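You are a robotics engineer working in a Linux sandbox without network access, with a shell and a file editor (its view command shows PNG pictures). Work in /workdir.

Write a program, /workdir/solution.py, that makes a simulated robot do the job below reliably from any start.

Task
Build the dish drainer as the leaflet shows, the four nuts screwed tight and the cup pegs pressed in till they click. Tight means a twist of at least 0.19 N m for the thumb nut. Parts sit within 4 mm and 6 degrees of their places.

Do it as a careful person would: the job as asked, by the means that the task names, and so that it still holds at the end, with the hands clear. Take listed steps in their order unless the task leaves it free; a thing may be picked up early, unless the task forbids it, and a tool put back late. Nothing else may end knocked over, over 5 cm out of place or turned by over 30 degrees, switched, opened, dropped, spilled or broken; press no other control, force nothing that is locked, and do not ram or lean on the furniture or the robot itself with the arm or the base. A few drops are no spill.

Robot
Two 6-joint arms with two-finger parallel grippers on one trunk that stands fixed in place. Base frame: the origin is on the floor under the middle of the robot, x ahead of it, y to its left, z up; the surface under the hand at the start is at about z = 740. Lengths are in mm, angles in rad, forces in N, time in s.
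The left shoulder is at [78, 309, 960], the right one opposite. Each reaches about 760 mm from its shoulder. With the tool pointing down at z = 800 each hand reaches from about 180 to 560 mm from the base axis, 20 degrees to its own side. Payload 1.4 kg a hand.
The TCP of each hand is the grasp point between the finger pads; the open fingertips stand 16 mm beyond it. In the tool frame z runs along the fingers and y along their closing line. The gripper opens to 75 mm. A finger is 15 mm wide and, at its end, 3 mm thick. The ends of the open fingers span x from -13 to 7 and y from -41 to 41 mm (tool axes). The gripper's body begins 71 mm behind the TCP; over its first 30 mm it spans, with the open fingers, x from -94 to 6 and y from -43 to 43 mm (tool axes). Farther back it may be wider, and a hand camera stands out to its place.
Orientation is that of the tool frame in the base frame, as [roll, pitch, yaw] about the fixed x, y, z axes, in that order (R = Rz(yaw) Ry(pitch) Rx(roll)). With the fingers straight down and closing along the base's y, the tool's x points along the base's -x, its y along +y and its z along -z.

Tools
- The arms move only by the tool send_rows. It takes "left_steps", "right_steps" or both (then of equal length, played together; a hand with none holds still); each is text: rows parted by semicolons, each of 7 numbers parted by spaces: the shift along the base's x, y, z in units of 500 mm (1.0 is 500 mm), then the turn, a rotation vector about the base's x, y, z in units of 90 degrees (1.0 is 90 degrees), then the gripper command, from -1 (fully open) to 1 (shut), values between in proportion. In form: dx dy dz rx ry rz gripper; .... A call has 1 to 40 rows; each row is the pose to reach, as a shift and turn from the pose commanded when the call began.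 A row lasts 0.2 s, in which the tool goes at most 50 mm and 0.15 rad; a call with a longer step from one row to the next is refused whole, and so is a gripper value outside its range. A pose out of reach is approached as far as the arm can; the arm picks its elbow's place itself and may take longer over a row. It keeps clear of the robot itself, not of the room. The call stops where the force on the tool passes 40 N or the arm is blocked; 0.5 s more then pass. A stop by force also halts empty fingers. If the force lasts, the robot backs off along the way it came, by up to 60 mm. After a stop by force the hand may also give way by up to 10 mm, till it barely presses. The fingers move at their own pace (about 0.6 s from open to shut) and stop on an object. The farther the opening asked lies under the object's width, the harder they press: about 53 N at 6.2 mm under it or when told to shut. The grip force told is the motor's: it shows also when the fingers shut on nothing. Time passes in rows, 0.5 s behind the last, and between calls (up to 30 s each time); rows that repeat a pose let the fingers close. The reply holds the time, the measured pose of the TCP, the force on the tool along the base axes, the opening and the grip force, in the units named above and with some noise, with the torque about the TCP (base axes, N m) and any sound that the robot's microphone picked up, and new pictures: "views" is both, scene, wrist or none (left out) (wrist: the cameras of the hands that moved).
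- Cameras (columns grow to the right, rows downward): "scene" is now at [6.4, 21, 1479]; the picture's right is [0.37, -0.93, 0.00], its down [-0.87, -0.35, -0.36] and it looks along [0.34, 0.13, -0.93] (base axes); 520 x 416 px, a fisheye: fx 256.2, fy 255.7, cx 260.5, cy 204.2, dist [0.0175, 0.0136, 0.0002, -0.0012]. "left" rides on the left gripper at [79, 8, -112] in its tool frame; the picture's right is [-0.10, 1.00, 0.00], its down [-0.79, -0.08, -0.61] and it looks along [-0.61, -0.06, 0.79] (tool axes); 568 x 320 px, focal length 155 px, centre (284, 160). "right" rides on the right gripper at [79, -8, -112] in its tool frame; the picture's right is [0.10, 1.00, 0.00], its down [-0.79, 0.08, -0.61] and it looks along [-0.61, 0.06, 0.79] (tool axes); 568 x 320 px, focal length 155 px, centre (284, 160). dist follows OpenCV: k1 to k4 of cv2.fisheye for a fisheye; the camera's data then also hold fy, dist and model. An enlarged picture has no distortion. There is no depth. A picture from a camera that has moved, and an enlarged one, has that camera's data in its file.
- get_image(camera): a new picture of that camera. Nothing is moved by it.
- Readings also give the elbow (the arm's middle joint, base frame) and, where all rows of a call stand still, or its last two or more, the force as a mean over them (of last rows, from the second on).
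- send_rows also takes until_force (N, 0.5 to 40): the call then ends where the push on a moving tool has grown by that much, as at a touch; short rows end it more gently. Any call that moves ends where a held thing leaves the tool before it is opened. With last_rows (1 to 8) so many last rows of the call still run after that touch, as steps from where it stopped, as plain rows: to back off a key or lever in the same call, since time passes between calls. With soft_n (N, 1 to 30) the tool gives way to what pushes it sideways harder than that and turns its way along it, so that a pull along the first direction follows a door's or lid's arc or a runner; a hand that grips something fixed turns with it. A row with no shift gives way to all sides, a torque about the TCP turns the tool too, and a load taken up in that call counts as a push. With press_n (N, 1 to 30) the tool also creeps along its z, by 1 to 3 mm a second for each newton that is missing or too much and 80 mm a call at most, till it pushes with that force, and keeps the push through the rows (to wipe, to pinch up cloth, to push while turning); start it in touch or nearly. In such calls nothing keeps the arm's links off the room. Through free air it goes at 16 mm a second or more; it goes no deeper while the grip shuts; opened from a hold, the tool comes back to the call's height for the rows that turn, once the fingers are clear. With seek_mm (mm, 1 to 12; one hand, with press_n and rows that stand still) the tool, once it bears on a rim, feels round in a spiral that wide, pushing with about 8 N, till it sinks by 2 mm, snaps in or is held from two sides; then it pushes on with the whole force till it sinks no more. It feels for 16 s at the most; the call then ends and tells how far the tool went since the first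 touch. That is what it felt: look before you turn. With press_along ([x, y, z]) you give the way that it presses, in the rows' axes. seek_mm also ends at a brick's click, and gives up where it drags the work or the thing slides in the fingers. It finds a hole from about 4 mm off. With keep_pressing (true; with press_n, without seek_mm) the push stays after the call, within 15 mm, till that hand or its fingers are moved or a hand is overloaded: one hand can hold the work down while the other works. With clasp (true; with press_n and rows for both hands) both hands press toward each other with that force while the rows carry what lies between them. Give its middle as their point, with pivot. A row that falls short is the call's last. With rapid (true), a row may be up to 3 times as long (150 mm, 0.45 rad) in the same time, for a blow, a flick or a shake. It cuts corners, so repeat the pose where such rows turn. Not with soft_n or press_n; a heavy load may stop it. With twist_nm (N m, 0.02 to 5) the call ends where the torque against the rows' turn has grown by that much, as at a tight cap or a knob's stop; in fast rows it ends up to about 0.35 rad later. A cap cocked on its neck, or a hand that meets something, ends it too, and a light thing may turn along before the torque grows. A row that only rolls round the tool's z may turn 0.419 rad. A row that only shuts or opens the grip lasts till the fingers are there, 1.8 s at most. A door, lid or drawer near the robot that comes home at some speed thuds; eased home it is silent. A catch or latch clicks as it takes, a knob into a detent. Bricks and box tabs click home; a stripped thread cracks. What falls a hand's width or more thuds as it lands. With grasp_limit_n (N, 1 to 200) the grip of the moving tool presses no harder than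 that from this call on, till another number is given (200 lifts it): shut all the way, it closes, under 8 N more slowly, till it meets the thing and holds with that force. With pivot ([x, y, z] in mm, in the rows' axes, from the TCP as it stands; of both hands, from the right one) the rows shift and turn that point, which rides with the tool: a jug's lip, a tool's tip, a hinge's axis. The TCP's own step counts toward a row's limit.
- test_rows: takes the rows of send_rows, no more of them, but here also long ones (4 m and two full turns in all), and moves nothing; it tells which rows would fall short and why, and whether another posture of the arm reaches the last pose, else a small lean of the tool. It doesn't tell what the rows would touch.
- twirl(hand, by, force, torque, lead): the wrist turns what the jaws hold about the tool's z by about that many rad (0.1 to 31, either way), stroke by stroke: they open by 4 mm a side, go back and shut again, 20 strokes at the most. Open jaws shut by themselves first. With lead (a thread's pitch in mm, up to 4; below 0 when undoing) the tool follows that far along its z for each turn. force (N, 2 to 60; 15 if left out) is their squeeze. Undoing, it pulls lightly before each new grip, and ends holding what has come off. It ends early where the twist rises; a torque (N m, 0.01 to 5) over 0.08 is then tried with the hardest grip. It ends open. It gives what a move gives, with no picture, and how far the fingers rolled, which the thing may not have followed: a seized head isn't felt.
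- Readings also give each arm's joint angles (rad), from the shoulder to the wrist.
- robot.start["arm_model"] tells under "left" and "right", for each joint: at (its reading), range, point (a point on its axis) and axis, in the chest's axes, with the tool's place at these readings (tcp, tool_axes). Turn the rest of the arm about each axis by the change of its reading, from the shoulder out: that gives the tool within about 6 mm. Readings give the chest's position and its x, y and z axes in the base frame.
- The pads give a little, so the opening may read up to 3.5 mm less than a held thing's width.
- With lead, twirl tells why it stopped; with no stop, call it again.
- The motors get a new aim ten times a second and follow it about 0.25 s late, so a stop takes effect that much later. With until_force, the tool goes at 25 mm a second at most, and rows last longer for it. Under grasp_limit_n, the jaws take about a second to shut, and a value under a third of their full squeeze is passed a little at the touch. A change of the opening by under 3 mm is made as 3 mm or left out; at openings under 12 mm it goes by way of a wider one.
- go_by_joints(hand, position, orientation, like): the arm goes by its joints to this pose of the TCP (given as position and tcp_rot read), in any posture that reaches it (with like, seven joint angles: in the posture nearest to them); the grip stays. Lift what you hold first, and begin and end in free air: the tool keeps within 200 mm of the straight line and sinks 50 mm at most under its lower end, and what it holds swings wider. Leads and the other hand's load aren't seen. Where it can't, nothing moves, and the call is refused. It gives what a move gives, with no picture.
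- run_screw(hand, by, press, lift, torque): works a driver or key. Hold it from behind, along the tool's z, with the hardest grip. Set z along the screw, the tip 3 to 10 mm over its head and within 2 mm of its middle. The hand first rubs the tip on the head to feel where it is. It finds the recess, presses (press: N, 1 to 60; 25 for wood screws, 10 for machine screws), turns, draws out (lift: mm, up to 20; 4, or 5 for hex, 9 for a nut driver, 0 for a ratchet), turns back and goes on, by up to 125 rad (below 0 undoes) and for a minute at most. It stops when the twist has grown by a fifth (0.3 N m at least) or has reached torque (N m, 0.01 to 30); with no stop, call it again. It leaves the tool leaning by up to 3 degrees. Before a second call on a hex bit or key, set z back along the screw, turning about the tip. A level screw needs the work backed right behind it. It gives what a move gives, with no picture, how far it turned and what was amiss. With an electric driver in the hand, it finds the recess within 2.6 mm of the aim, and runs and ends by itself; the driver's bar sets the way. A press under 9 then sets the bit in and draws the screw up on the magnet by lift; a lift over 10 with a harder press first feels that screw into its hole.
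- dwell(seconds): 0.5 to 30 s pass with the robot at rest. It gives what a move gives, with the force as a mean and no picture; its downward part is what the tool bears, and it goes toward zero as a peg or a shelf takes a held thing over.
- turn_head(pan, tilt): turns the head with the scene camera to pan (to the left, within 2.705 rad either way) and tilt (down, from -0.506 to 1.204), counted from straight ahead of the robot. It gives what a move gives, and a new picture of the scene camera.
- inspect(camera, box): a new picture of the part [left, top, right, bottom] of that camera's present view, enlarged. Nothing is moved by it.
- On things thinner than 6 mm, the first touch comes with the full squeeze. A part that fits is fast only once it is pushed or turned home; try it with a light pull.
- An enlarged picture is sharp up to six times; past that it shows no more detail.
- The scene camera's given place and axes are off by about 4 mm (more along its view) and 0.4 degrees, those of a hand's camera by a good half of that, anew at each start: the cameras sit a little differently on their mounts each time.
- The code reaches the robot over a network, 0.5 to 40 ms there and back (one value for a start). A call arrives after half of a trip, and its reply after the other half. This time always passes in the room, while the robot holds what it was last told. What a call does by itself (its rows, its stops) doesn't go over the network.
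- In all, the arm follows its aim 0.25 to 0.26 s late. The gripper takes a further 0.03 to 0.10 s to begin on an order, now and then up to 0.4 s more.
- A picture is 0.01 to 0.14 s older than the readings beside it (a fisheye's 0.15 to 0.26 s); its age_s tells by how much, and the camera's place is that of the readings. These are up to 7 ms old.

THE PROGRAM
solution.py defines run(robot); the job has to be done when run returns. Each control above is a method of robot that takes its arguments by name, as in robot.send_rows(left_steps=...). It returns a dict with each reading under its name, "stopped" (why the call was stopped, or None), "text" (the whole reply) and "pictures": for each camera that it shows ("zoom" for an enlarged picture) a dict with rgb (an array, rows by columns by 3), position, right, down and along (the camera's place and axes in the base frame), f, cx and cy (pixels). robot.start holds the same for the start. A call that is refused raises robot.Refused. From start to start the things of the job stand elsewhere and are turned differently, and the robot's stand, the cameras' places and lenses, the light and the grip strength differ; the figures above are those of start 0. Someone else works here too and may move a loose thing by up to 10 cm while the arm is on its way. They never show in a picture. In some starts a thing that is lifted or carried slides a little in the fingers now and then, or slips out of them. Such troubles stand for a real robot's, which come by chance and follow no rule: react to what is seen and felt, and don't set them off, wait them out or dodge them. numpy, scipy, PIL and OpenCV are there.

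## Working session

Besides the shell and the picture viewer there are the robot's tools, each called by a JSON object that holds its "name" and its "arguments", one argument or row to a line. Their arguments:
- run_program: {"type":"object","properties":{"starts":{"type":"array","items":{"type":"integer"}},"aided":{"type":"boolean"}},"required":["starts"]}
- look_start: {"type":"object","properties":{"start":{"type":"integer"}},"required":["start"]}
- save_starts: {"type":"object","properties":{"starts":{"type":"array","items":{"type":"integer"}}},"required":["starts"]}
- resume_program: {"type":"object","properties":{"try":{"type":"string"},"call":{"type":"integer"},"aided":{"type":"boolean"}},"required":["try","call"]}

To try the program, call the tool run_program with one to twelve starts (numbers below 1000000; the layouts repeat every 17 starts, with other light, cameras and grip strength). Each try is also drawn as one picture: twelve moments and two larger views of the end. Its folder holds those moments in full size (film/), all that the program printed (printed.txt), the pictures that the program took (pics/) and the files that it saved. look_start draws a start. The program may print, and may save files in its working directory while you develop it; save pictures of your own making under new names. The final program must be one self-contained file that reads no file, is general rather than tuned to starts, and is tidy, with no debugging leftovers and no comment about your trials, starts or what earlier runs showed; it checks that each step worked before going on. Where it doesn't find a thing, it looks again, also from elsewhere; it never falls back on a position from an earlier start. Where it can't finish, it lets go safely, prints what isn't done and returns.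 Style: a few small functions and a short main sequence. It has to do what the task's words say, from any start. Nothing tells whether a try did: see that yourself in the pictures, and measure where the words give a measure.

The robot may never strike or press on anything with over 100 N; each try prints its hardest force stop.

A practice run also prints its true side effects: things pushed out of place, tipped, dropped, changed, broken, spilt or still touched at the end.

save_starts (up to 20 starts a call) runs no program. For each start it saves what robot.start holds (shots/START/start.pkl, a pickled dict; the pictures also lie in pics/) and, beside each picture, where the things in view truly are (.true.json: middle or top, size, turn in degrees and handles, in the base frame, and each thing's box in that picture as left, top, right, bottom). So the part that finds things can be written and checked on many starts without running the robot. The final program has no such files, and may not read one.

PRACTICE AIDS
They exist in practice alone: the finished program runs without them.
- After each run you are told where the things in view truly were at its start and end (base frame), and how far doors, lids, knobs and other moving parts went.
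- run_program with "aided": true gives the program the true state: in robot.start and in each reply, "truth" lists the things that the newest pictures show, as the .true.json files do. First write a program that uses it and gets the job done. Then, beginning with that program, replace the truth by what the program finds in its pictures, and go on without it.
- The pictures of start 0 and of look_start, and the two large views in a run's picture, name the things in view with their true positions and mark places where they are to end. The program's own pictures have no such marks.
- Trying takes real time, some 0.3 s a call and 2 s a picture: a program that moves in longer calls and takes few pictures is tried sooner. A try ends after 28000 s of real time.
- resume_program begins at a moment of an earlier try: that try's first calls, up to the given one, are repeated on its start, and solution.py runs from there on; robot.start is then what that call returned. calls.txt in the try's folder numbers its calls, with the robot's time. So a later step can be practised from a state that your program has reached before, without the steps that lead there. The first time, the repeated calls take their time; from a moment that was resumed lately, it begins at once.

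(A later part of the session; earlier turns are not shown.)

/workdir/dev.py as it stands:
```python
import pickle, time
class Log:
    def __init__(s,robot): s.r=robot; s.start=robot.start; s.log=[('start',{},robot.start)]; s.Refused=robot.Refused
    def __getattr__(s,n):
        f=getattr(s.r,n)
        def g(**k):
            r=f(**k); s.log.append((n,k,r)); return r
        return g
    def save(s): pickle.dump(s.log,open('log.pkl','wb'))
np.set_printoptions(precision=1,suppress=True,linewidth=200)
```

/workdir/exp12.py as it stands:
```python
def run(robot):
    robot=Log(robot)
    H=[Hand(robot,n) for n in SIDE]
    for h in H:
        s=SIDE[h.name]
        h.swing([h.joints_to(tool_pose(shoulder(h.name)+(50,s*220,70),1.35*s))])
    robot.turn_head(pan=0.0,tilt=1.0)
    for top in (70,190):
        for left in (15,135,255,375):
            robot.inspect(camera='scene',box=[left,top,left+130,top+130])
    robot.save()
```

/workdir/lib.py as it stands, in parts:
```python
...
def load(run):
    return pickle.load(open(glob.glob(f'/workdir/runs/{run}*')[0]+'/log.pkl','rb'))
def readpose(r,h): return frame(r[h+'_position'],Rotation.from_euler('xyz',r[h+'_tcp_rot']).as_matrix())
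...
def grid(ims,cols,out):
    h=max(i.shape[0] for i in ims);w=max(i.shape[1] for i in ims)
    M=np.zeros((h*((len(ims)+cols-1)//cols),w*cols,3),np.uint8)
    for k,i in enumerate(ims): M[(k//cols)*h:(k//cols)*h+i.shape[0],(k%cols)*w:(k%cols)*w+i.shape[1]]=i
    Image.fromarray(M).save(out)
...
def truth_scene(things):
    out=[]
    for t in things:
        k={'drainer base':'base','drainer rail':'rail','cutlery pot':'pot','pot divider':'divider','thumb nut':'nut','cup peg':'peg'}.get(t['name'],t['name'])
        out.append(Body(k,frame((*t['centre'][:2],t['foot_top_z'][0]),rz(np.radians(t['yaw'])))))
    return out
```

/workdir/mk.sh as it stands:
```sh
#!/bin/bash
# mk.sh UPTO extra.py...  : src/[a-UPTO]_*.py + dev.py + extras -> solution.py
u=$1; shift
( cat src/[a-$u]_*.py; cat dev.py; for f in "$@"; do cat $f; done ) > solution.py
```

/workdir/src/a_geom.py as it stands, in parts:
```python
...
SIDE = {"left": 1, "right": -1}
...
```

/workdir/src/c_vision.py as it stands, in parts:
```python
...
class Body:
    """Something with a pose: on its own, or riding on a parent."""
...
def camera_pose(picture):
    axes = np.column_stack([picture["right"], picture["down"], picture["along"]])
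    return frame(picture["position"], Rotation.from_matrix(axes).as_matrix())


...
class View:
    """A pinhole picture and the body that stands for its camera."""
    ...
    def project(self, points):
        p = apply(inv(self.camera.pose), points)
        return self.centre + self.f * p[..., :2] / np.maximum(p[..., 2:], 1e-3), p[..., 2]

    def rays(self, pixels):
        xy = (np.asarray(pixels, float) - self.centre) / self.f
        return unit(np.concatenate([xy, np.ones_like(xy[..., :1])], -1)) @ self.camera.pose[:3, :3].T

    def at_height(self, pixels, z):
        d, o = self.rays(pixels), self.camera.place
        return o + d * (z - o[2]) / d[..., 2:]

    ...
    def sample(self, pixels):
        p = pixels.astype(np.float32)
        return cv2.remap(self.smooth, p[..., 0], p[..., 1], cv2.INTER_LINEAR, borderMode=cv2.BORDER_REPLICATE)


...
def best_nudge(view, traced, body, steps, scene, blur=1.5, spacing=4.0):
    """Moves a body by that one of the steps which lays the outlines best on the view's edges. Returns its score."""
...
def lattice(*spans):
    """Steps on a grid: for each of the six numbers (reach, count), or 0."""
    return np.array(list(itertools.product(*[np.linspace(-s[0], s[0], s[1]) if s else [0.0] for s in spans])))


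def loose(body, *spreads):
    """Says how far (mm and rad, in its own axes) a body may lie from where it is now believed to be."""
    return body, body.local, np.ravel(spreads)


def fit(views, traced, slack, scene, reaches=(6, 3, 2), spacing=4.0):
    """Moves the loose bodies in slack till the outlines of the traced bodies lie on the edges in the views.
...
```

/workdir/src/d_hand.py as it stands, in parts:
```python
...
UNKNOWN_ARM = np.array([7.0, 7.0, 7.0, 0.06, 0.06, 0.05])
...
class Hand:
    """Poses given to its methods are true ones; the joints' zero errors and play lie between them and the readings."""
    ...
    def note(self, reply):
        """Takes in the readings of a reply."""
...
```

```bash
cd /workdir && python - <<'E'
from lib import *
L=load('021')
p=[r for n,k,r in L if n=='turn_head'][0]['pictures']['scene']; print({k:v for k,v in p.items() if k!='rgb'})
Z=[r['pictures']['zoom'] for n,k,r in L if n=='inspect']
for z in Z[:3]: print({k:v for k,v in z.items() if k!='rgb'})
grid([p['rgb']]+[z['rgb'] for z in Z[:2]]+[p['rgb']*0]+[z['rgb'] for z in Z[2:4]],3,'v/a.png')
g=np.mgrid[900:100:-1.,800:-800:-1.]; P=np.dstack([g[0],g[1],np.full_like(g[0],740)])
M=np.zeros(P.shape,np.float32); best=np.full(P.shape[:2],-1.)
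for z in Z:
    v=View(z,Body('camera',camera_pose(z))); px,d=v.project(P); s=np.minimum(px,v.size-1-px).min(-1)
    m=s>np.maximum(best,0); M[m]=v.sample(px)[m]; best[m]=s[m]
Image.fromarray(np.vstack([np.pad(p['rgb'],((0,0),(0,1080),(0,0))),M.astype(np.uint8)])).save('v/a.png')
E
```

```text
{'position': array([  24.5,   -0. , 1491.8]), 'right': array([-0., -1.,  0.]), 'down': array([-0.84,  0.  , -0.54]), 'along': array([ 0.54, -0.  , -0.84]), 'f': 256.2, 'cx': 260.5, 'cy': 204.2, 'fy': 255.7, 'dist': array([ 0.02,  0.01,  0.  , -0.  ]), 'model': 'fisheye', 'age_s': 0.225}
{'position': array([  24.5,   -0. , 1491.8]), 'right': array([-0., -1.,  0.]), 'down': array([-0.84,  0.  , -0.54]), 'along': array([ 0.54, -0.  , -0.84]), 'f': 487.2, 'cx': 754.6, 'cy': 470.9, 'age_s': 0.212}
{'position': array([  24.5,   -0. , 1491.8]), 'right': array([-0., -1.,  0.]), 'down': array([-0.84,  0.  , -0.54]), 'along': array([ 0.54, -0.  , -0.84]), 'f': 850.5, 'cx': 500.8, 'cy': 533.6, 'age_s': 0.212}
{'position': array([  24.5,   -0. , 1491.8]), 'right': array([-0., -1.,  0.]), 'down': array([-0.84,  0.  , -0.54]), 'along': array([ 0.54, -0.  , -0.84]), 'f': 851.9, 'cx': 22.8, 'cy': 533.6, 'age_s': 0.198}
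```

View /workdir/v/a.png

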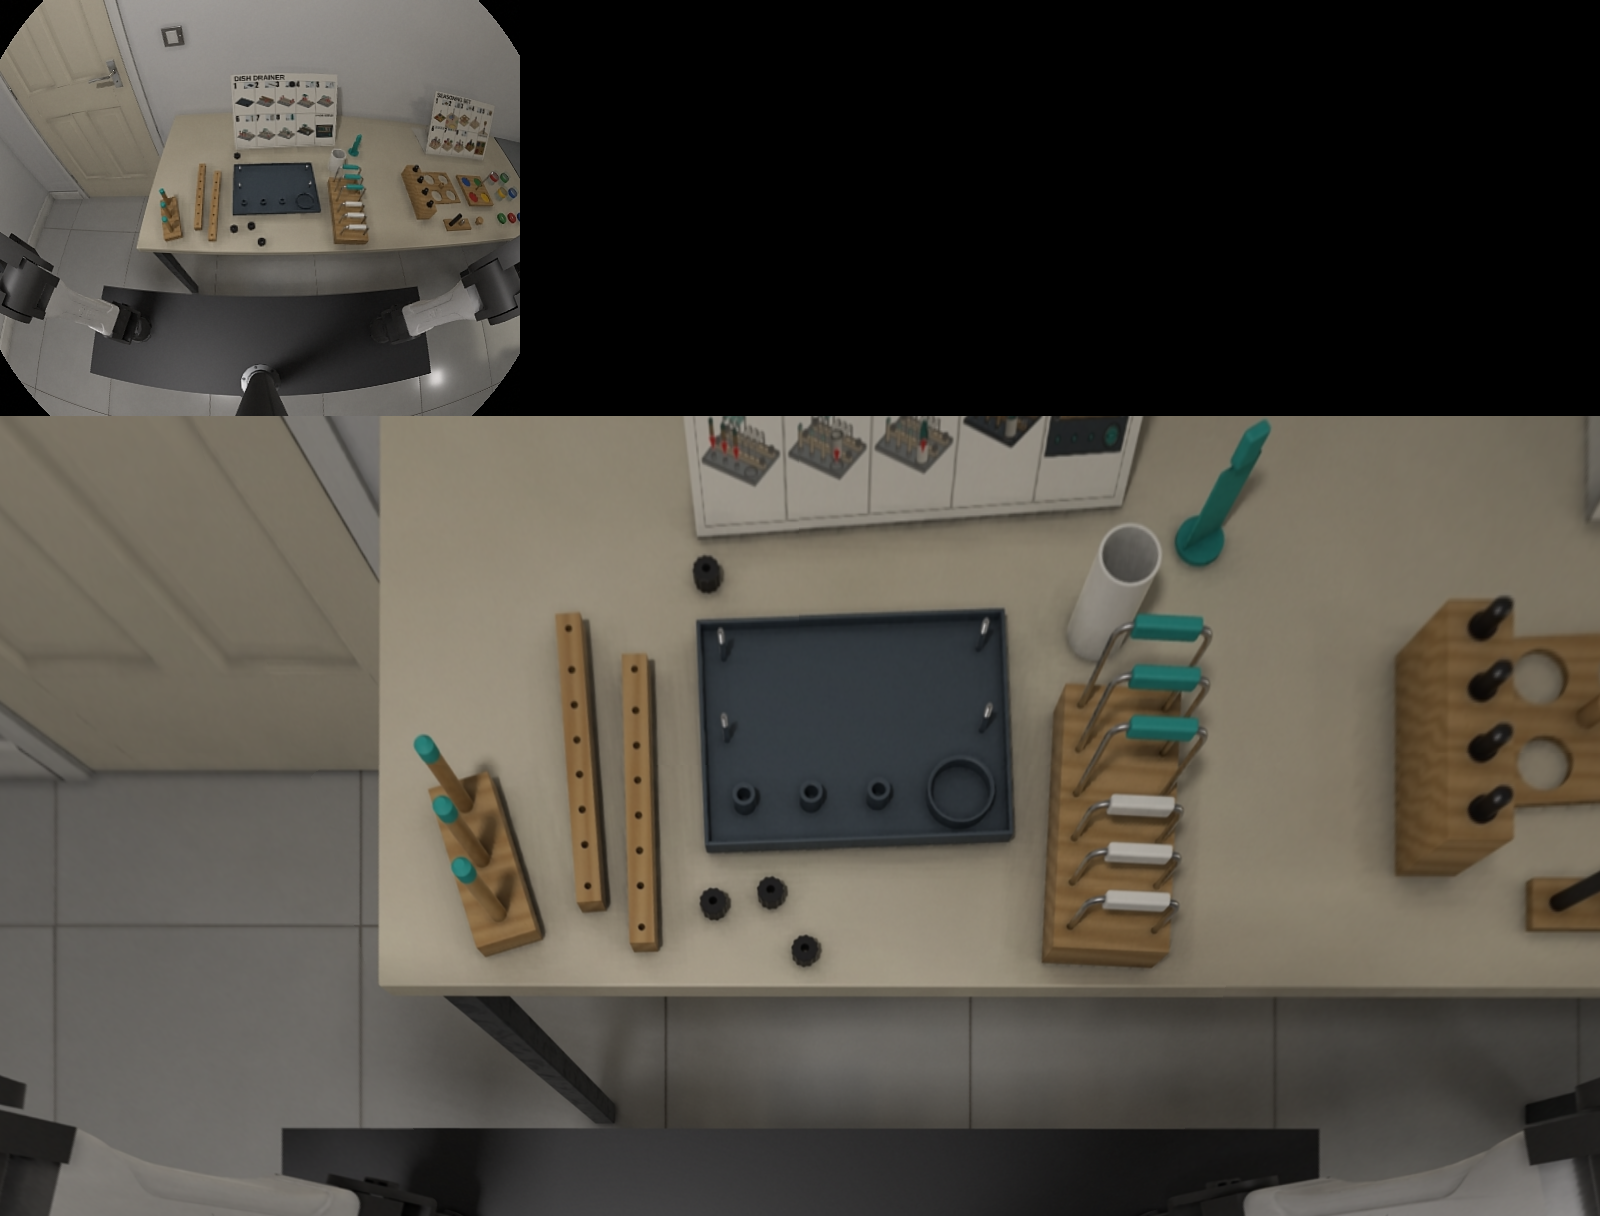

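```bash
cd /workdir && python - <<'E'
s=open('exp12.py').read()
s=s.replace("for top in (70,190):","for top in (100,200):").replace("(15,135,255,375)","(55,155,255,355)").replace("left+130,top+130","left+110,top+110")
open('exp12.py','w').write(s)
E
./mk.sh d dev2.py exp12.py
```

```text
(no output)
```

{"name": "run_program", "arguments": {
  "starts": [17,19,20,23,24,25,27,32],
  "aided": true
}}

```text
start 17: the program ran to its end; ended at 12 s after 11 calls; force stops 0; side effects: none; picture: runs/022_start17/film.png
truly, at the start (base frame, mm): drainer base middle [475.0, -50.0, 761.0], turned -90.0 degrees; drainer rail middle [548.0, 180.0, 750.0], turned 0.0 degrees; drainer rail middle [256.0, 239.0, 750.0], turned 91.0 degrees; tall hoop middle [508.0, -306.0, 806.0], turned 0.0 degrees; tall hoop middle [466.0, -307.0, 806.0], turned 0.0 degrees; tall hoop middle [424.0, -307.0, 806.0], turned 0.0 degrees; low hoop middle [382.0, -307.0, 788.0], turned 0.0 degrees; low hoop middle [340.0, -307.0, 788.0], turned 0.0 degrees; low hoop middle [298.0, -308.0, 788.0], turned 0.0 degrees; cutlery pot middle [519.0, -424.0, 780.0], turned -160.0 degrees; pot divider middle [634.0, -321.0, 790.0], turned 112.0 degrees; thumb nut middle [648.0, -67.0, 747.0], turned -29.0 degrees; thumb nut middle [357.0, 166.0, 747.0], turned 50.0 degrees; thumb nut middle [277.0, 22.0, 747.0], turned 33.0 degrees; thumb nut middle [272.0, -151.0, 747.0], turned 106.0 degrees; cup peg middle [407.0, 302.0, 795.0], turned -89.0 degrees
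truly, at the end (base frame, mm): drainer base middle [475.0, -50.0, 761.0], turned -90.0 degrees; drainer rail middle [548.0, 180.0, 750.0], turned 0.0 degrees; drainer rail middle [256.0, 239.0, 750.0], turned 91.0 degrees; tall hoop middle [508.0, -306.0, 806.0], turned 0.0 degrees; tall hoop middle [466.0, -307.0, 806.0], turned 0.0 degrees; tall hoop middle [424.0, -307.0, 806.0], turned 0.0 degrees; low hoop middle [382.0, -307.0, 788.0], turned 0.0 degrees; low hoop middle [340.0, -307.0, 788.0], turned 0.0 degrees; low hoop middle [298.0, -308.0, 788.0], turned 0.0 degrees; cutlery pot middle [519.0, -424.0, 780.0], turned -160.0 degrees; pot divider middle [634.0, -321.0, 790.0], turned 112.0 degrees; thumb nut middle [357.0, 166.0, 747.0], turned 50.0 degrees; thumb nut middle [277.0, 22.0, 747.0], turned 33.0 degrees; thumb nut middle [272.0, -151.0, 747.0], turned 106.0 degrees; cup peg middle [407.0, 302.0, 795.0], turned -89.0 degrees; cup peg middle [462.0, 304.0, 795.0], turned -89.0 degrees

start 19: the program ran to its end; ended at 12 s after 11 calls; force stops 0; side effects: none; picture: runs/022_start19/film.png
truly, at the start (base frame, mm): drainer base middle [552.0, 50.0, 761.0], turned -92.0 degrees; drainer rail middle [482.0, 238.0, 750.0], turned 0.0 degrees; drainer rail middle [561.0, 310.0, 750.0], turned 4.0 degrees; tall hoop middle [590.0, -221.0, 806.0], turned -2.0 degrees; tall hoop middle [548.0, -220.0, 806.0], turned -2.0 degrees; tall hoop middle [506.0, -219.0, 806.0], turned -2.0 degrees; low hoop middle [464.0, -217.0, 788.0], turned -2.0 degrees; low hoop middle [422.0, -216.0, 788.0], turned -2.0 degrees; low hoop middle [380.0, -215.0, 788.0], turned -2.0 degrees; cutlery pot middle [541.0, -378.0, 780.0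], turned -54.0 degrees; pot divider middle [350.0, -358.0, 790.0], turned 76.0 degrees; thumb nut middle [416.0, 391.0, 747.0], turned -15.0 degrees; thumb nut middle [391.0, 126.0, 747.0], turned -94.0 degrees; thumb nut middle [333.0, -98.0, 747.0], turned 57.0 degrees; thumb nut middle [321.0, -275.0, 747.0], turned -46.0 degrees; cup peg middle [488.0, 409.0, 795.0], turned -97.0 degrees
truly, at the end (base frame, mm): drainer base middle [552.0, 50.0, 761.0], turned -92.0 degrees; drainer rail middle [482.0, 238.0, 750.0], turned 0.0 degrees; drainer rail middle [561.0, 310.0, 750.0], turned 4.0 degrees; tall hoop middle [590.0, -221.0, 806.0], turned -2.0 degrees; tall hoop middle [548.0, -220.0, 806.0], turned -2.0 degrees; tall hoop middle [506.0, -219.0, 806.0], turned -2.0 degrees; low hoop middle [464.0, -217.0, 788.0], turned -2.0 degrees; low hoop middle [422.0, -216.0, 788.0], turned -2.0 degrees; low hoop middle [380.0, -215.0, 788.0], turned -2.0 degrees; cutlery pot middle [541.0, -378.0, 780.0], turned -54.0 degrees; pot divider middle [350.0, -358.0, 790.0], turned 76.0 degrees; thumb nut middle [416.0, 391.0, 747.0], turned -15.0 degrees; thumb nut middle [391.0, 126.0, 747.0], turned -94.0 degrees; thumb nut middle [333.0, -98.0, 747.0], turned 57.0 degrees; thumb nut middle [321.0, -275.0, 747.0], turned -46.0 degrees; cup peg middle [488.0, 409.0, 795.0], turned -97.0 degrees

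start 20: the program ran to its end; ended at 11 s after 11 calls; force stops 0; side effects: none; picture: runs/022_start20/film.png
truly, at the start (base frame, mm): drainer base middle [547.0, -23.0, 761.0], turned 174.0 degrees; drainer rail middle [496.0, 196.0, 750.0], turned -3.0 degrees; drainer rail middle [453.0, 273.0, 750.0], turned 0.0 degrees; tall hoop middle [661.0, -277.0, 806.0], turned -6.0 degrees; tall hoop middle [619.0, -273.0, 806.0], turned -6.0 degrees; tall hoop middle [578.0, -268.0, 806.0], turned -6.0 degrees; low hoop middle [536.0, -264.0, 788.0], turned -6.0 degrees; low hoop middle [494.0, -260.0, 788.0], turned -6.0 degrees; low hoop middle [452.0, -256.0, 788.0], turned -6.0 degrees; cutlery pot middle [495.0, -388.0, 780.0], turned -101.0 degrees; pot divider middle [356.0, -291.0, 790.0], turned 177.0 degrees; thumb nut middle [335.0, -54.0, 747.0], turned -177.0 degrees; thumb nut middle [374.0, 144.0, 747.0], turned 166.0 degrees; thumb nut middle [317.0, 204.0, 747.0], turned -15.0 degrees; thumb nut middle [344.0, -157.0, 747.0], turned -153.0 degrees; cup peg middle [456.0, 337.0, 795.0], turned -81.0 degrees
truly, at the end (base frame, mm): drainer base middle [547.0, -23.0, 761.0], turned 174.0 degrees; drainer rail middle [496.0, 196.0, 750.0], turned -3.0 degrees; drainer rail middle [453.0, 273.0, 750.0], turned 0.0 degrees; tall hoop middle [661.0, -277.0, 806.0], turned -6.0 degrees; tall hoop middle [619.0, -273.0, 806.0], turned -6.0 degrees; tall hoop middle [578.0, -268.0, 806.0], turned -6.0 degrees; low hoop middle [536.0, -264.0, 788.0], turned -6.0 degrees; low hoop middle [494.0, -260.0, 788.0], turned -6.0 degrees; low hoop middle [452.0, -256.0, 788.0], turned -6.0 degrees; cutlery pot middle [495.0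, -388.0, 780.0], turned -101.0 degrees; pot divider middle [356.0, -291.0, 790.0], turned 177.0 degrees; thumb nut middle [335.0, -54.0, 747.0], turned -177.0 degrees; thumb nut middle [374.0, 144.0, 747.0], turned 166.0 degrees; thumb nut middle [317.0, 204.0, 747.0], turned -15.0 degrees; thumb nut middle [344.0, -157.0, 747.0], turned -153.0 degrees; cup peg middle [456.0, 337.0, 795.0], turned -81.0 degrees

start 23: the program ran to its end; ended at 12 s after 11 calls; force stops 0; side effects: none; picture: runs/022_start23/film.png
truly, at the start (base frame, mm): drainer base middle [506.0, 8.0, 761.0], turned 83.0 degrees; drainer rail middle [483.0, 211.0, 750.0], turned -1.0 degrees; drainer rail middle [471.0, 264.0, 750.0], turned -1.0 degrees; tall hoop middle [488.0, -247.0, 806.0], turned 5.0 degrees; tall hoop middle [446.0, -251.0, 806.0], turned 5.0 degrees; tall hoop middle [404.0, -255.0, 806.0], turned 5.0 degrees; low hoop middle [363.0, -258.0, 788.0], turned 5.0 degrees; low hoop middle [321.0, -262.0, 788.0], turned 5.0 degrees; low hoop middle [279.0, -266.0, 788.0], turned 5.0 degrees; cutlery pot middle [661.0, -257.0, 780.0], turned 179.0 degrees; pot divider middle [577.0, -294.0, 790.0], turned 172.0 degrees; thumb nut middle [285.0, 219.0, 747.0], turned -41.0 degrees; thumb nut middle [335.0, 151.0, 747.0], turned 7.0 degrees; thumb nut middle [340.0, 92.0, 747.0], turned 173.0 degrees; thumb nut middle [275.0, 53.0, 747.0], turned 79.0 degrees; cup peg middle [285.0, 344.0, 795.0], turned -73.0 degrees
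truly, at the end (base frame, mm): drainer base middle [506.0, 8.0, 761.0], turned 83.0 degrees; drainer rail middle [483.0, 211.0, 750.0], turned -1.0 degrees; drainer rail middle [471.0, 264.0, 750.0], turned -1.0 degrees; tall hoop middle [488.0, -247.0, 806.0], turned 5.0 degrees; tall hoop middle [446.0, -251.0, 806.0], turned 5.0 degrees; tall hoop middle [404.0, -255.0, 806.0], turned 5.0 degrees; low hoop middle [363.0, -258.0, 788.0], turned 5.0 degrees; low hoop middle [321.0, -262.0, 788.0], turned 5.0 degrees; low hoop middle [279.0, -266.0, 788.0], turned 5.0 degrees; cutlery pot middle [661.0, -257.0, 780.0], turned 179.0 degrees; pot divider middle [577.0, -294.0, 790.0], turned 172.0 degrees; thumb nut middle [285.0, 219.0, 747.0], turned -41.0 degrees; thumb nut middle [335.0, 151.0, 747.0], turned 7.0 degrees; thumb nut middle [340.0, 92.0, 747.0], turned 173.0 degrees; thumb nut middle [275.0, 53.0, 747.0], turned 79.0 degrees; cup peg middle [285.0, 344.0, 795.0], turned -73.0 degrees

start 24: the program ran to its end; ended at 12 s after 11 calls; force stops 0; side effects: none; picture: runs/022_start24/film.png
truly, at the start (base frame, mm): drainer base middle [454.0, -39.0, 761.0], turned -90.0 degrees; drainer rail middle [495.0, 149.0, 750.0], turned 2.0 degrees; drainer rail middle [435.0, 206.0, 750.0], turned 0.0 degrees; tall hoop middle [511.0, -281.0, 806.0], turned -2.0 degrees; tall hoop middle [469.0, -280.0, 806.0], turned -2.0 degrees; tall hoop middle [427.0, -279.0, 806.0], turned -2.0 degrees; low hoop middle [385.0, -278.0, 788.0], turned -2.0 degrees; low hoop middle [343.0, -276.0, 788.0], turned -2.0 degrees; low hoop middle [301.0, -275.0, 788.0], turned -2.0 degrees; cutlery pot middle [512.0, -418.0, 780.0],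 turned 32.0 degrees; pot divider middle [218.0, -196.0, 790.0], turned -175.0 degrees; thumb nut middle [298.0, 72.0, 747.0], turned 105.0 degrees; thumb nut middle [271.0, -72.0, 747.0], turned -85.0 degrees; thumb nut middle [229.0, 269.0, 747.0], turned 7.0 degrees; thumb nut middle [256.0, 124.0, 747.0], turned 68.0 degrees; cup peg middle [337.0, 326.0, 795.0], turned -111.0 degrees
truly, at the end (base frame, mm): drainer base middle [454.0, -39.0, 761.0], turned -90.0 degrees; drainer rail middle [495.0, 149.0, 750.0], turned 2.0 degrees; drainer rail middle [435.0, 206.0, 750.0], turned 0.0 degrees; tall hoop middle [511.0, -281.0, 806.0], turned -2.0 degrees; tall hoop middle [469.0, -280.0, 806.0], turned -2.0 degrees; tall hoop middle [427.0, -279.0, 806.0], turned -2.0 degrees; low hoop middle [385.0, -278.0, 788.0], turned -2.0 degrees; low hoop middle [343.0, -276.0, 788.0], turned -2.0 degrees; low hoop middle [301.0, -275.0, 788.0], turned -2.0 degrees; cutlery pot middle [512.0, -418.0, 780.0], turned 32.0 degrees; pot divider middle [218.0, -196.0, 790.0], turned -175.0 degrees; thumb nut middle [298.0, 72.0, 747.0], turned 105.0 degrees; thumb nut middle [271.0, -72.0, 747.0], turned -85.0 degrees; thumb nut middle [229.0, 269.0, 747.0], turned 7.0 degrees; thumb nut middle [256.0, 124.0, 747.0], turned 68.0 degrees; cup peg middle [337.0, 326.0, 795.0], turned -111.0 degrees

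start 25: the program ran to its end; ended at 10 s after 11 calls; force stops 0; side effects: none; picture: runs/022_start25/film.png
truly, at the start (base frame, mm): drainer base middle [489.0, 100.0, 761.0], turned -94.0 degrees; drainer rail middle [453.0, 304.0, 750.0], turned 5.0 degrees; drainer rail middle [445.0, 358.0, 750.0], turned 0.0 degrees; tall hoop middle [580.0, -145.0, 806.0], turned -3.0 degrees; tall hoop middle [538.0, -143.0, 806.0], turned -3.0 degrees; tall hoop middle [496.0, -141.0, 806.0], turned -3.0 degrees; low hoop middle [454.0, -139.0, 788.0], turned -3.0 degrees; low hoop middle [412.0, -137.0, 788.0], turned -3.0 degrees; low hoop middle [370.0, -135.0, 788.0], turned -3.0 degrees; cutlery pot middle [294.0, 2.0, 780.0], turned -145.0 degrees; pot divider middle [420.0, -293.0, 790.0], turned -101.0 degrees; thumb nut middle [265.0, 292.0, 747.0], turned -149.0 degrees; thumb nut middle [285.0, 162.0, 747.0], turned 20.0 degrees; thumb nut middle [330.0, -245.0, 747.0], turned -78.0 degrees; thumb nut middle [293.0, -123.0, 747.0], turned -153.0 degrees; cup peg middle [486.0, 464.0, 795.0], turned -107.0 degrees
truly, at the end (base frame, mm): drainer base middle [489.0, 100.0, 761.0], turned -94.0 degrees; drainer rail middle [453.0, 304.0, 750.0], turned 5.0 degrees; drainer rail middle [445.0, 358.0, 750.0], turned 0.0 degrees; tall hoop middle [580.0, -145.0, 806.0], turned -3.0 degrees; tall hoop middle [538.0, -143.0, 806.0], turned -3.0 degrees; tall hoop middle [496.0, -141.0, 806.0], turned -3.0 degrees; low hoop middle [454.0, -139.0, 788.0], turned -3.0 degrees; low hoop middle [412.0, -137.0, 788.0], turned -3.0 degrees; low hoop middle [370.0, -135.0, 788.0], turned -3.0 degrees; cutlery pot middle [294.0, 2.0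, 780.0], turned -145.0 degrees; pot divider middle [420.0, -293.0, 790.0], turned -101.0 degrees; thumb nut middle [265.0, 292.0, 747.0], turned -149.0 degrees; thumb nut middle [285.0, 162.0, 747.0], turned 20.0 degrees; thumb nut middle [330.0, -245.0, 747.0], turned -78.0 degrees; thumb nut middle [293.0, -123.0, 747.0], turned -153.0 degrees; cup peg middle [486.0, 464.0, 795.0], turned -107.0 degrees

start 27: the program ran to its end; ended at 11 s after 11 calls; force stops 0; side effects: none; picture: runs/022_start27/film.png
truly, at the start (base frame, mm): drainer base middle [535.0, -16.0, 761.0], turned -87.0 degrees; drainer rail middle [535.0, 175.0, 750.0], turned 176.0 degrees; drainer rail middle [479.0, 238.0, 750.0], turned 5.0 degrees; tall hoop middle [533.0, -268.0, 806.0], turned 0.0 degrees; tall hoop middle [491.0, -268.0, 806.0], turned 0.0 degrees; tall hoop middle [449.0, -268.0, 806.0], turned 0.0 degrees; low hoop middle [407.0, -269.0, 788.0], turned 0.0 degrees; low hoop middle [365.0, -269.0, 788.0], turned 0.0 degrees; low hoop middle [323.0, -269.0, 788.0], turned 0.0 degrees; cutlery pot middle [758.0, -314.0, 780.0], turned 88.0 degrees; pot divider middle [374.0, -401.0, 790.0], turned -129.0 degrees; thumb nut middle [353.0, 27.0, 747.0], turned -125.0 degrees; thumb nut middle [333.0, -110.0, 747.0], turned -50.0 degrees; thumb nut middle [354.0, 167.0, 747.0], turned -27.0 degrees; thumb nut middle [635.0, -208.0, 747.0], turned -42.0 degrees; cup peg middle [342.0, 369.0, 795.0], turned -108.0 degrees
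truly, at the end (base frame, mm): drainer base middle [535.0, -16.0, 761.0], turned -87.0 degrees; drainer rail middle [535.0, 175.0, 750.0], turned 176.0 degrees; drainer rail middle [479.0, 238.0, 750.0], turned 5.0 degrees; tall hoop middle [533.0, -268.0, 806.0], turned 0.0 degrees; tall hoop middle [491.0, -268.0, 806.0], turned 0.0 degrees; tall hoop middle [449.0, -268.0, 806.0], turned 0.0 degrees; low hoop middle [407.0, -269.0, 788.0], turned 0.0 degrees; low hoop middle [365.0, -269.0, 788.0], turned 0.0 degrees; low hoop middle [323.0, -269.0, 788.0], turned 0.0 degrees; cutlery pot middle [758.0, -314.0, 780.0], turned 88.0 degrees; pot divider middle [374.0, -401.0, 790.0], turned -129.0 degrees; thumb nut middle [353.0, 27.0, 747.0], turned -125.0 degrees; thumb nut middle [333.0, -110.0, 747.0], turned -50.0 degrees; thumb nut middle [354.0, 167.0, 747.0], turned -27.0 degrees; thumb nut middle [635.0, -208.0, 747.0], turned -42.0 degrees; cup peg middle [342.0, 369.0, 795.0], turned -108.0 degrees

start 32: the program ran to its end; ended at 11 s after 11 calls; force stops 0; side effects: none; picture: runs/022_start32/film.png
truly, at the start (base frame, mm): drainer base middle [538.0, 5.0, 761.0], turned -179.0 degrees; drainer rail middle [486.0, 238.0, 750.0], turned 9.0 degrees; drainer rail middle [442.0, 306.0, 750.0], turned -3.0 degrees; tall hoop middle [585.0, -195.0, 806.0], turned 0.0 degrees; tall hoop middle [543.0, -195.0, 806.0], turned 0.0 degrees; tall hoop middle [501.0, -195.0, 806.0], turned 0.0 degrees; low hoop middle [459.0, -195.0, 788.0], turned 0.0 degrees; low hoop middle [417.0, -195.0, 788.0], turned 0.0 degrees; low hoop middle [375.0, -195.0, 788.0], turned 0.0 degrees; cutlery pot middle [654.0, -157.0, 780.0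], turned -20.0 degrees; pot divider middle [629.0, -312.0, 790.0], turned 21.0 degrees; thumb nut middle [406.0, 171.0, 747.0], turned 0.0 degrees; thumb nut middle [333.0, -26.0, 747.0], turned -53.0 degrees; thumb nut middle [330.0, 27.0, 747.0], turned 137.0 degrees; thumb nut middle [400.0, -363.0, 747.0], turned 114.0 degrees; cup peg middle [479.0, 379.0, 795.0], turned -70.0 degrees
truly, at the end (base frame, mm): drainer base middle [538.0, 5.0, 761.0], turned -179.0 degrees; drainer rail middle [486.0, 238.0, 750.0], turned 9.0 degrees; drainer rail middle [442.0, 306.0, 750.0], turned -3.0 degrees; tall hoop middle [585.0, -195.0, 806.0], turned 0.0 degrees; tall hoop middle [543.0, -195.0, 806.0], turned 0.0 degrees; tall hoop middle [501.0, -195.0, 806.0], turned 0.0 degrees; low hoop middle [459.0, -195.0, 788.0], turned 0.0 degrees; low hoop middle [417.0, -195.0, 788.0], turned 0.0 degrees; low hoop middle [375.0, -195.0, 788.0], turned 0.0 degrees; cutlery pot middle [654.0, -157.0, 780.0], turned -20.0 degrees; pot divider middle [629.0, -312.0, 790.0], turned 21.0 degrees; thumb nut middle [406.0, 171.0, 747.0], turned 0.0 degrees; thumb nut middle [333.0, -26.0, 747.0], turned -53.0 degrees; thumb nut middle [330.0, 27.0, 747.0], turned 137.0 degrees; thumb nut middle [400.0, -363.0, 747.0], turned 114.0 degrees; cup peg middle [479.0, 379.0, 795.0], turned -70.0 degrees
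```

```bash
cd /workdir
python - <<'E'
from lib import *
ims=[]
for d in sorted(glob.glob('runs/022_*'))+['runs/021_start14']:
    L=pickle.load(open(d+'/log.pkl','rb'))
    Z=[r['pictures']['zoom'] for n,k,r in L if n=='inspect']
    g=np.mgrid[900:100:-2.5,750:-750:-2.5]; P=np.dstack([g[0],g[1],np.full_like(g[0],740)])
    M=np.zeros(P.shape,np.float32); best=np.full(P.shape[:2],-1.)
    for z in Z:
        v=View(z,Body('camera',camera_pose(z))); px,_=v.project(P); s=np.minimum(px,v.size-1-px).min(-1)
        m=s>np.maximum(best,0); M[m]=v.sample(px)[m]; best[m]=s[m]
    M=M.astype(np.uint8); cv2.putText(M,d[-2:],(5,300),0,.8,(255,0,0),2); ims.append(M)
grid(ims,3,'v/a.png')
E
```

```text
(no output)
```

View /workdir/v/a.png

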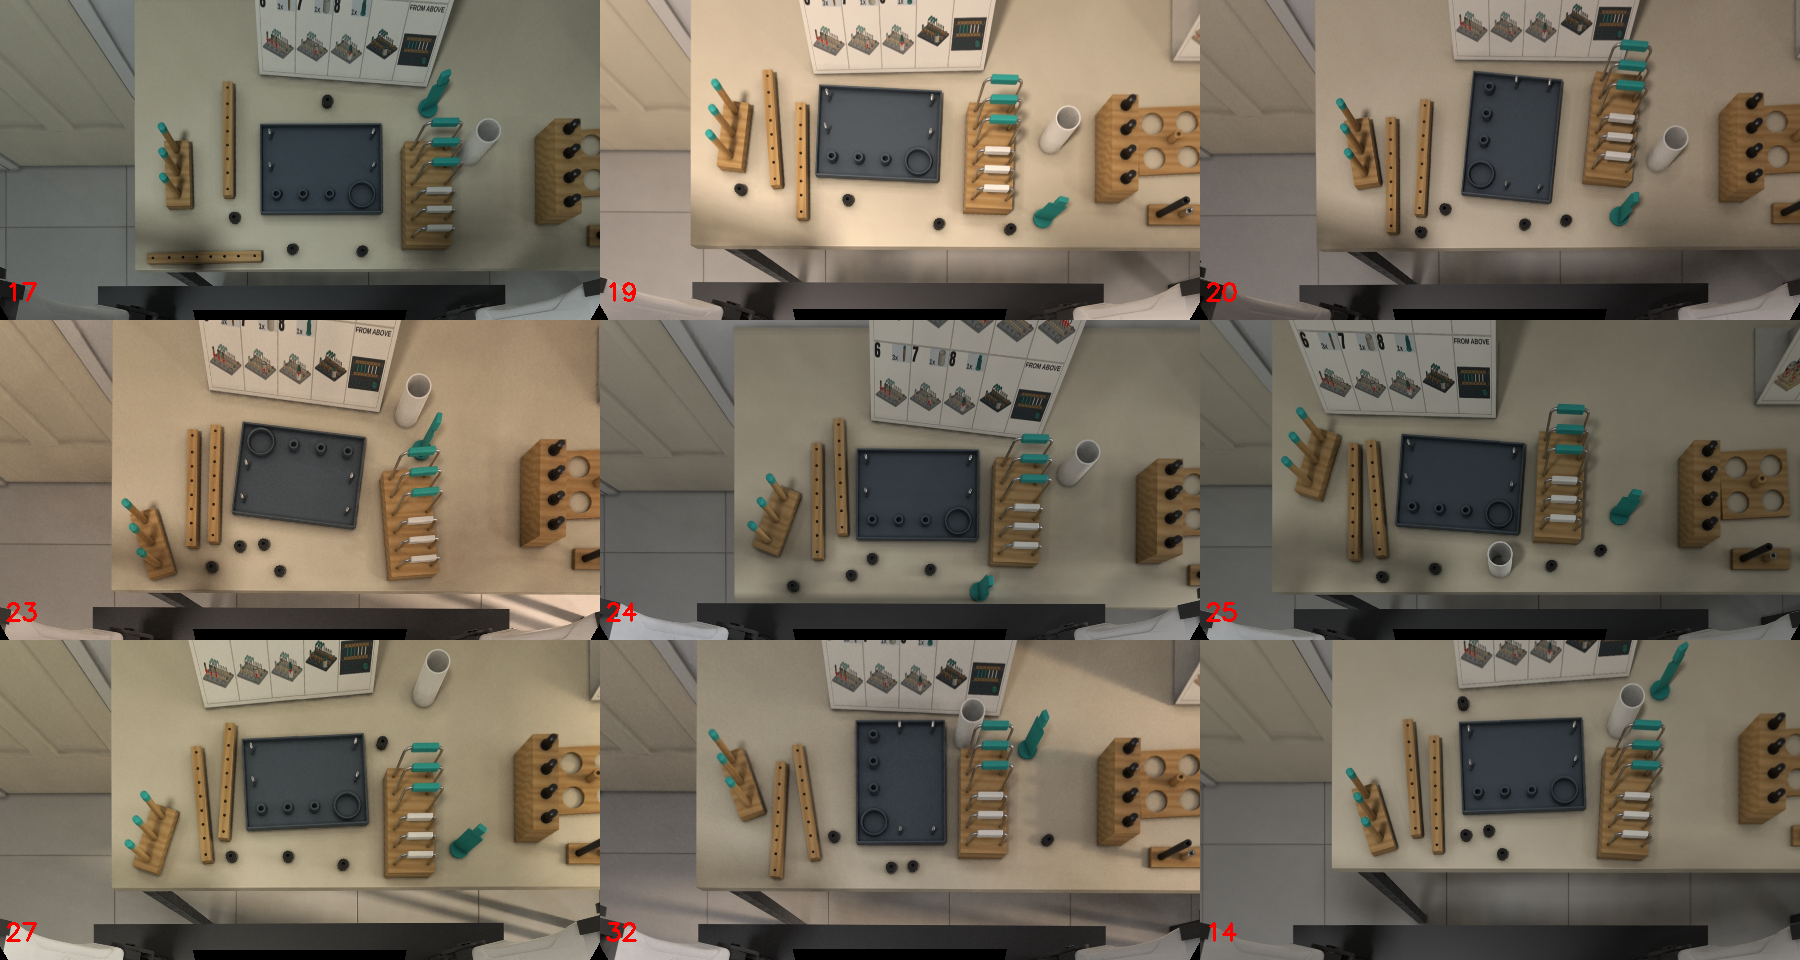

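```bash
cd /workdir && python - <<'E'
from lib import *
for k in range(17):
    import json
    T=json.load(open(f'shots/{k}/pics/000_scene.true.json')); T=T if isinstance(T,list) else T.get('things',T)
    print(k,[(t['name'].split()[-1],int(t['centre'][0]),int(t['centre'][1])) for t in T if t['centre'][0]<262 or (t['centre'][0]>600 and 'hoop' not in t['name'])])
L=load('009'); ims=[r['pictures'][h]['rgb'] for n,k,r in L if n=='send_rows' and r.get('pictures') for h in r['pictures']]
L=load('014') if 0 else None
grid(ims[:12],3,'v/a.png')
E
```

```text
0 [('rail', 256, 239), ('divider', 634, -321), ('nut', 648, -67)]
1 [('pot', 610, -414)]
2 []
3 []
4 [('nut', 259, 305)]
5 [('rail', 665, 315)]
6 [('pot', 661, -256)]
7 [('divider', 218, -196), ('nut', 229, 269), ('nut', 256, 124)]
8 []
9 [('hoop', 248, -187), ('nut', 260, 376), ('nut', 181, -50), ('nut', 242, -363)]
10 [('pot', 758, -314)]
11 [('pot', 634, -116)]
12 []
13 [('nut', 240, -199), ('nut', 207, -314), ('nut', 228, -122)]
14 [('pot', 681, -292), ('divider', 771, -394), ('nut', 733, 93)]
15 [('pot', 654, -157), ('divider', 629, -312)]
16 [('pot', 251, -433), ('divider', 256, -104), ('nut', 213, -310), ('nut', 242, 89)]
```

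View /workdir/v/a.png

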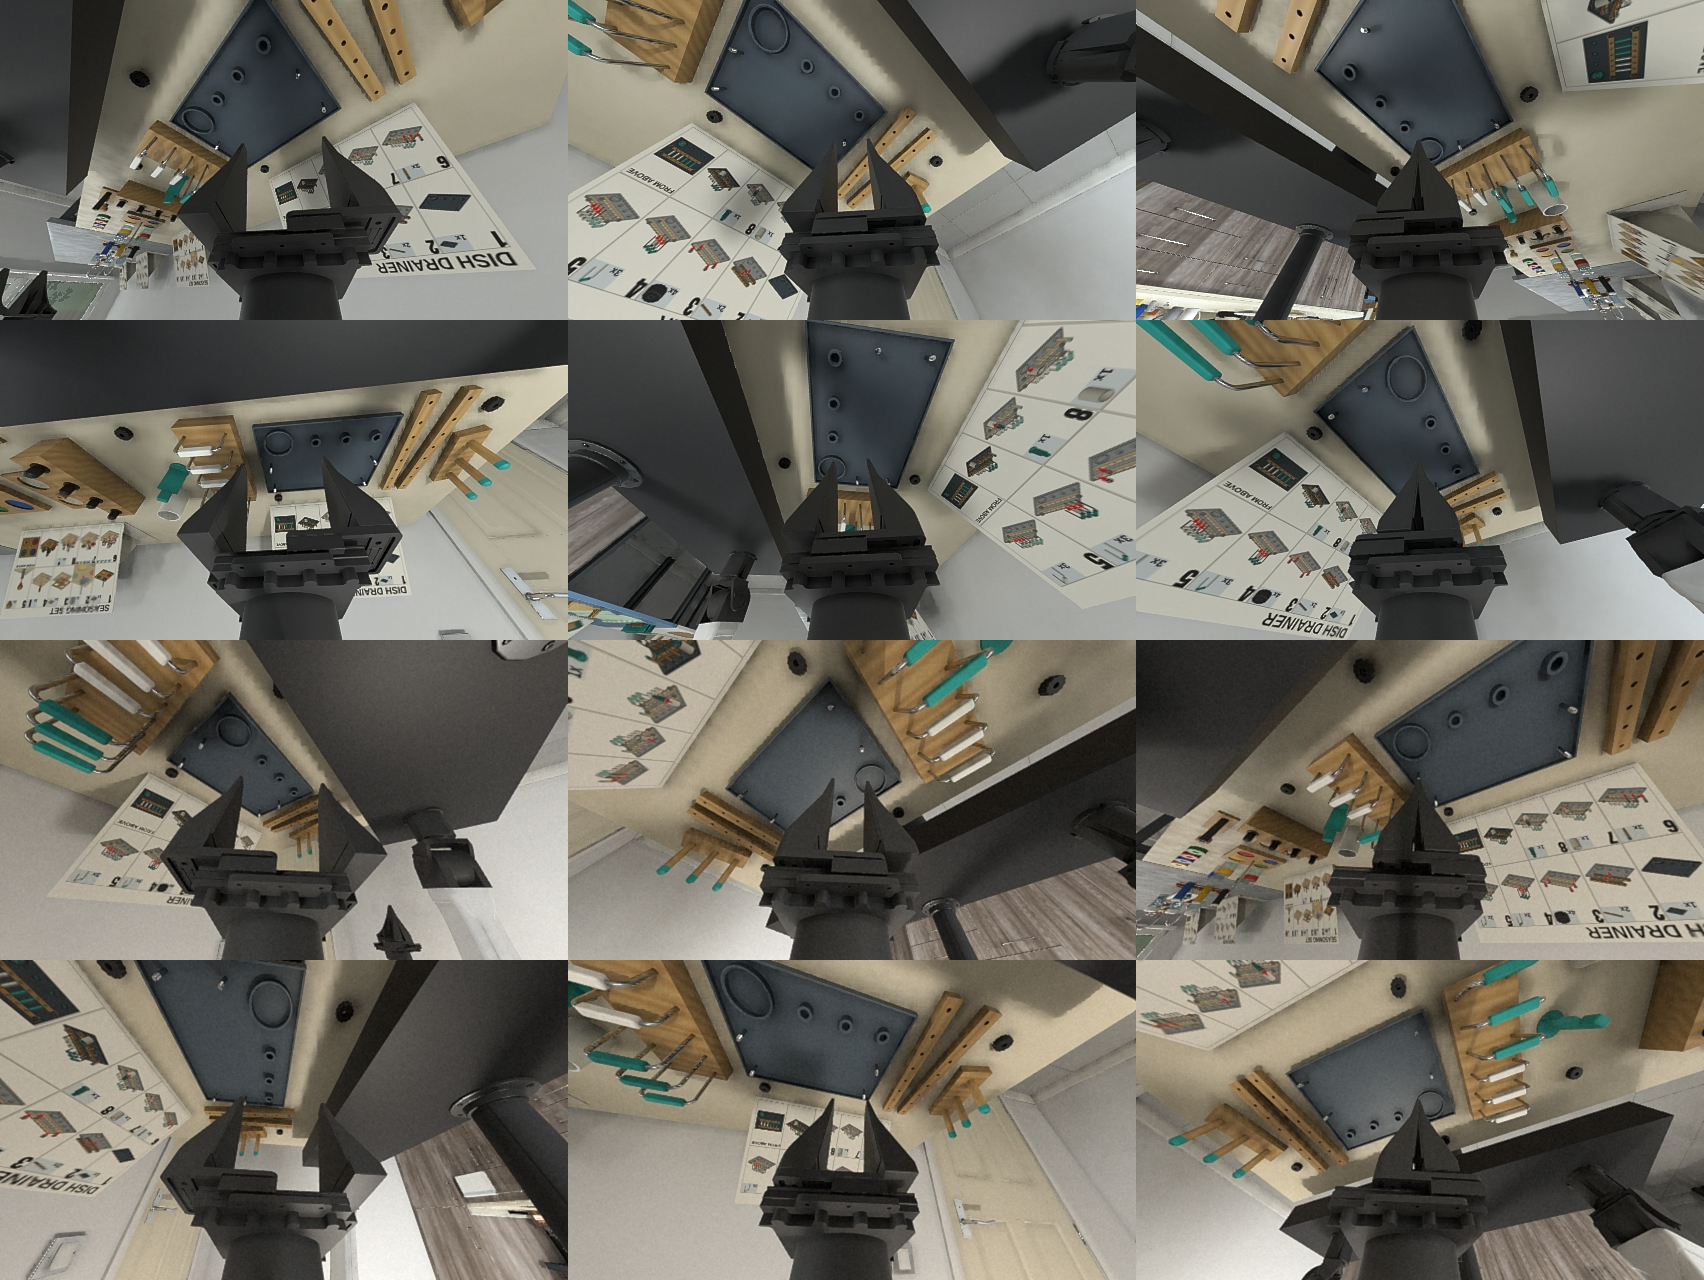

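```bash
cd /workdir && cat > t10.py <<'E'
from lib import *
from scipy.optimize import least_squares
L=load('009')
class R: start=L[0][2]
H={n:Hand(R,n) for n in SIDE}; S=truth_scene(R.start['truth']); base=S[0]; V=[]
for n,k,r in L:
    if n=='send_rows' and r.get('pictures'):
        hn=list(r['pictures'])[0]; h=H[hn]; h.note(r); v=View(r['pictures'][hn],h.camera); sl=[loose(h.wrist,UNKNOWN_ARM*2)]
        best_nudge(v,[base],h.wrist,lattice(0,0,0,(.12,17),(.12,17),(.09,5)),S+h.bodies,blur=2,spacing=6)
        fit([v],[base],sl,S+h.bodies,(6,4,3,2)); v.camera=Body('camera',h.camera.pose); V.append(v)
# (view, pixel, which edge)
def P(i,x,y): return (i,np.array([x-568*(i%3),y-320*(i//3)],float))
top=[P(2,1136,52),P(2,1350,192),P(3,10,427),P(3,500,372),P(11,1560,1122),P(11,1400,1185),P(7,1100,750),P(7,950,818),P(0,70,150),P(0,73,20)]
bot=[P(2,1136,12),P(2,1350,160),P(11,1600,1080),P(7,1100,712),P(0,100,40),P(0,80,150)]
for nm,pts in (('top',top),('bot',bot)):
    def res(x):
        o=[]
        for i,p in pts:
            d=V[i].rays(p); c=V[i].camera.place; o.append(((x[0]-c[0])*d[2]-(x[1]-c[2])*d[0])/np.hypot(d[0],d[2]))
        return o
    r=least_squares(res,[150,890],loss='soft_l1',f_scale=2); print(nm,r.x,r.fun)
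    if nm=='top': zt=r.x[1]
for i,p in (P(1,1027,168),P(11,1670,1130),P(0,67,195)): print(V[i].at_height(p,zt))
E
python t10.py
```

```text
top [166.33 839.73] [ -0.04 -17.02   0.78   0.24  31.81   2.71  -0.11  10.91 -10.87 -12.82]
bot [111.4  727.62] [-1.18 -4.67 60.27  5.55  0.94 -5.96]
[159.61 440.75 839.73]
[ 110.83 -443.45  839.73]
[ 152.04 -489.62  839.73]
```

```bash
cd /workdir && cat >> t10.py <<'E'
ims=[]
for i in (1,2,7,11):
    v=V[i]; im=cv2.resize(v.rgb,None,fx=1.5,fy=1.5,interpolation=cv2.INTER_CUBIC); im=(255*(im/255.)**.6).astype(np.uint8)
    for (x,z,y),col in (((154,893,406),(255,0,255)),((154,853,406),(0,255,255))):
        pts=np.vstack([np.c_[np.full(400,x),np.linspace(-y,y,400),np.full(400,z)]]+[np.c_[np.linspace(-50,x,60),np.full(60,s*y),np.full(60,z)] for s in(1,-1)])
        px,d=v.project(pts)
        for p in px[d>20]: cv2.circle(im,tuple(int(a) for a in (p+.5)*1.5),1,col,-1)
    ims.append(im)
grid(ims,2,'v/a.png')
E
python t10.py >/dev/null
```

```text
(no output)
```

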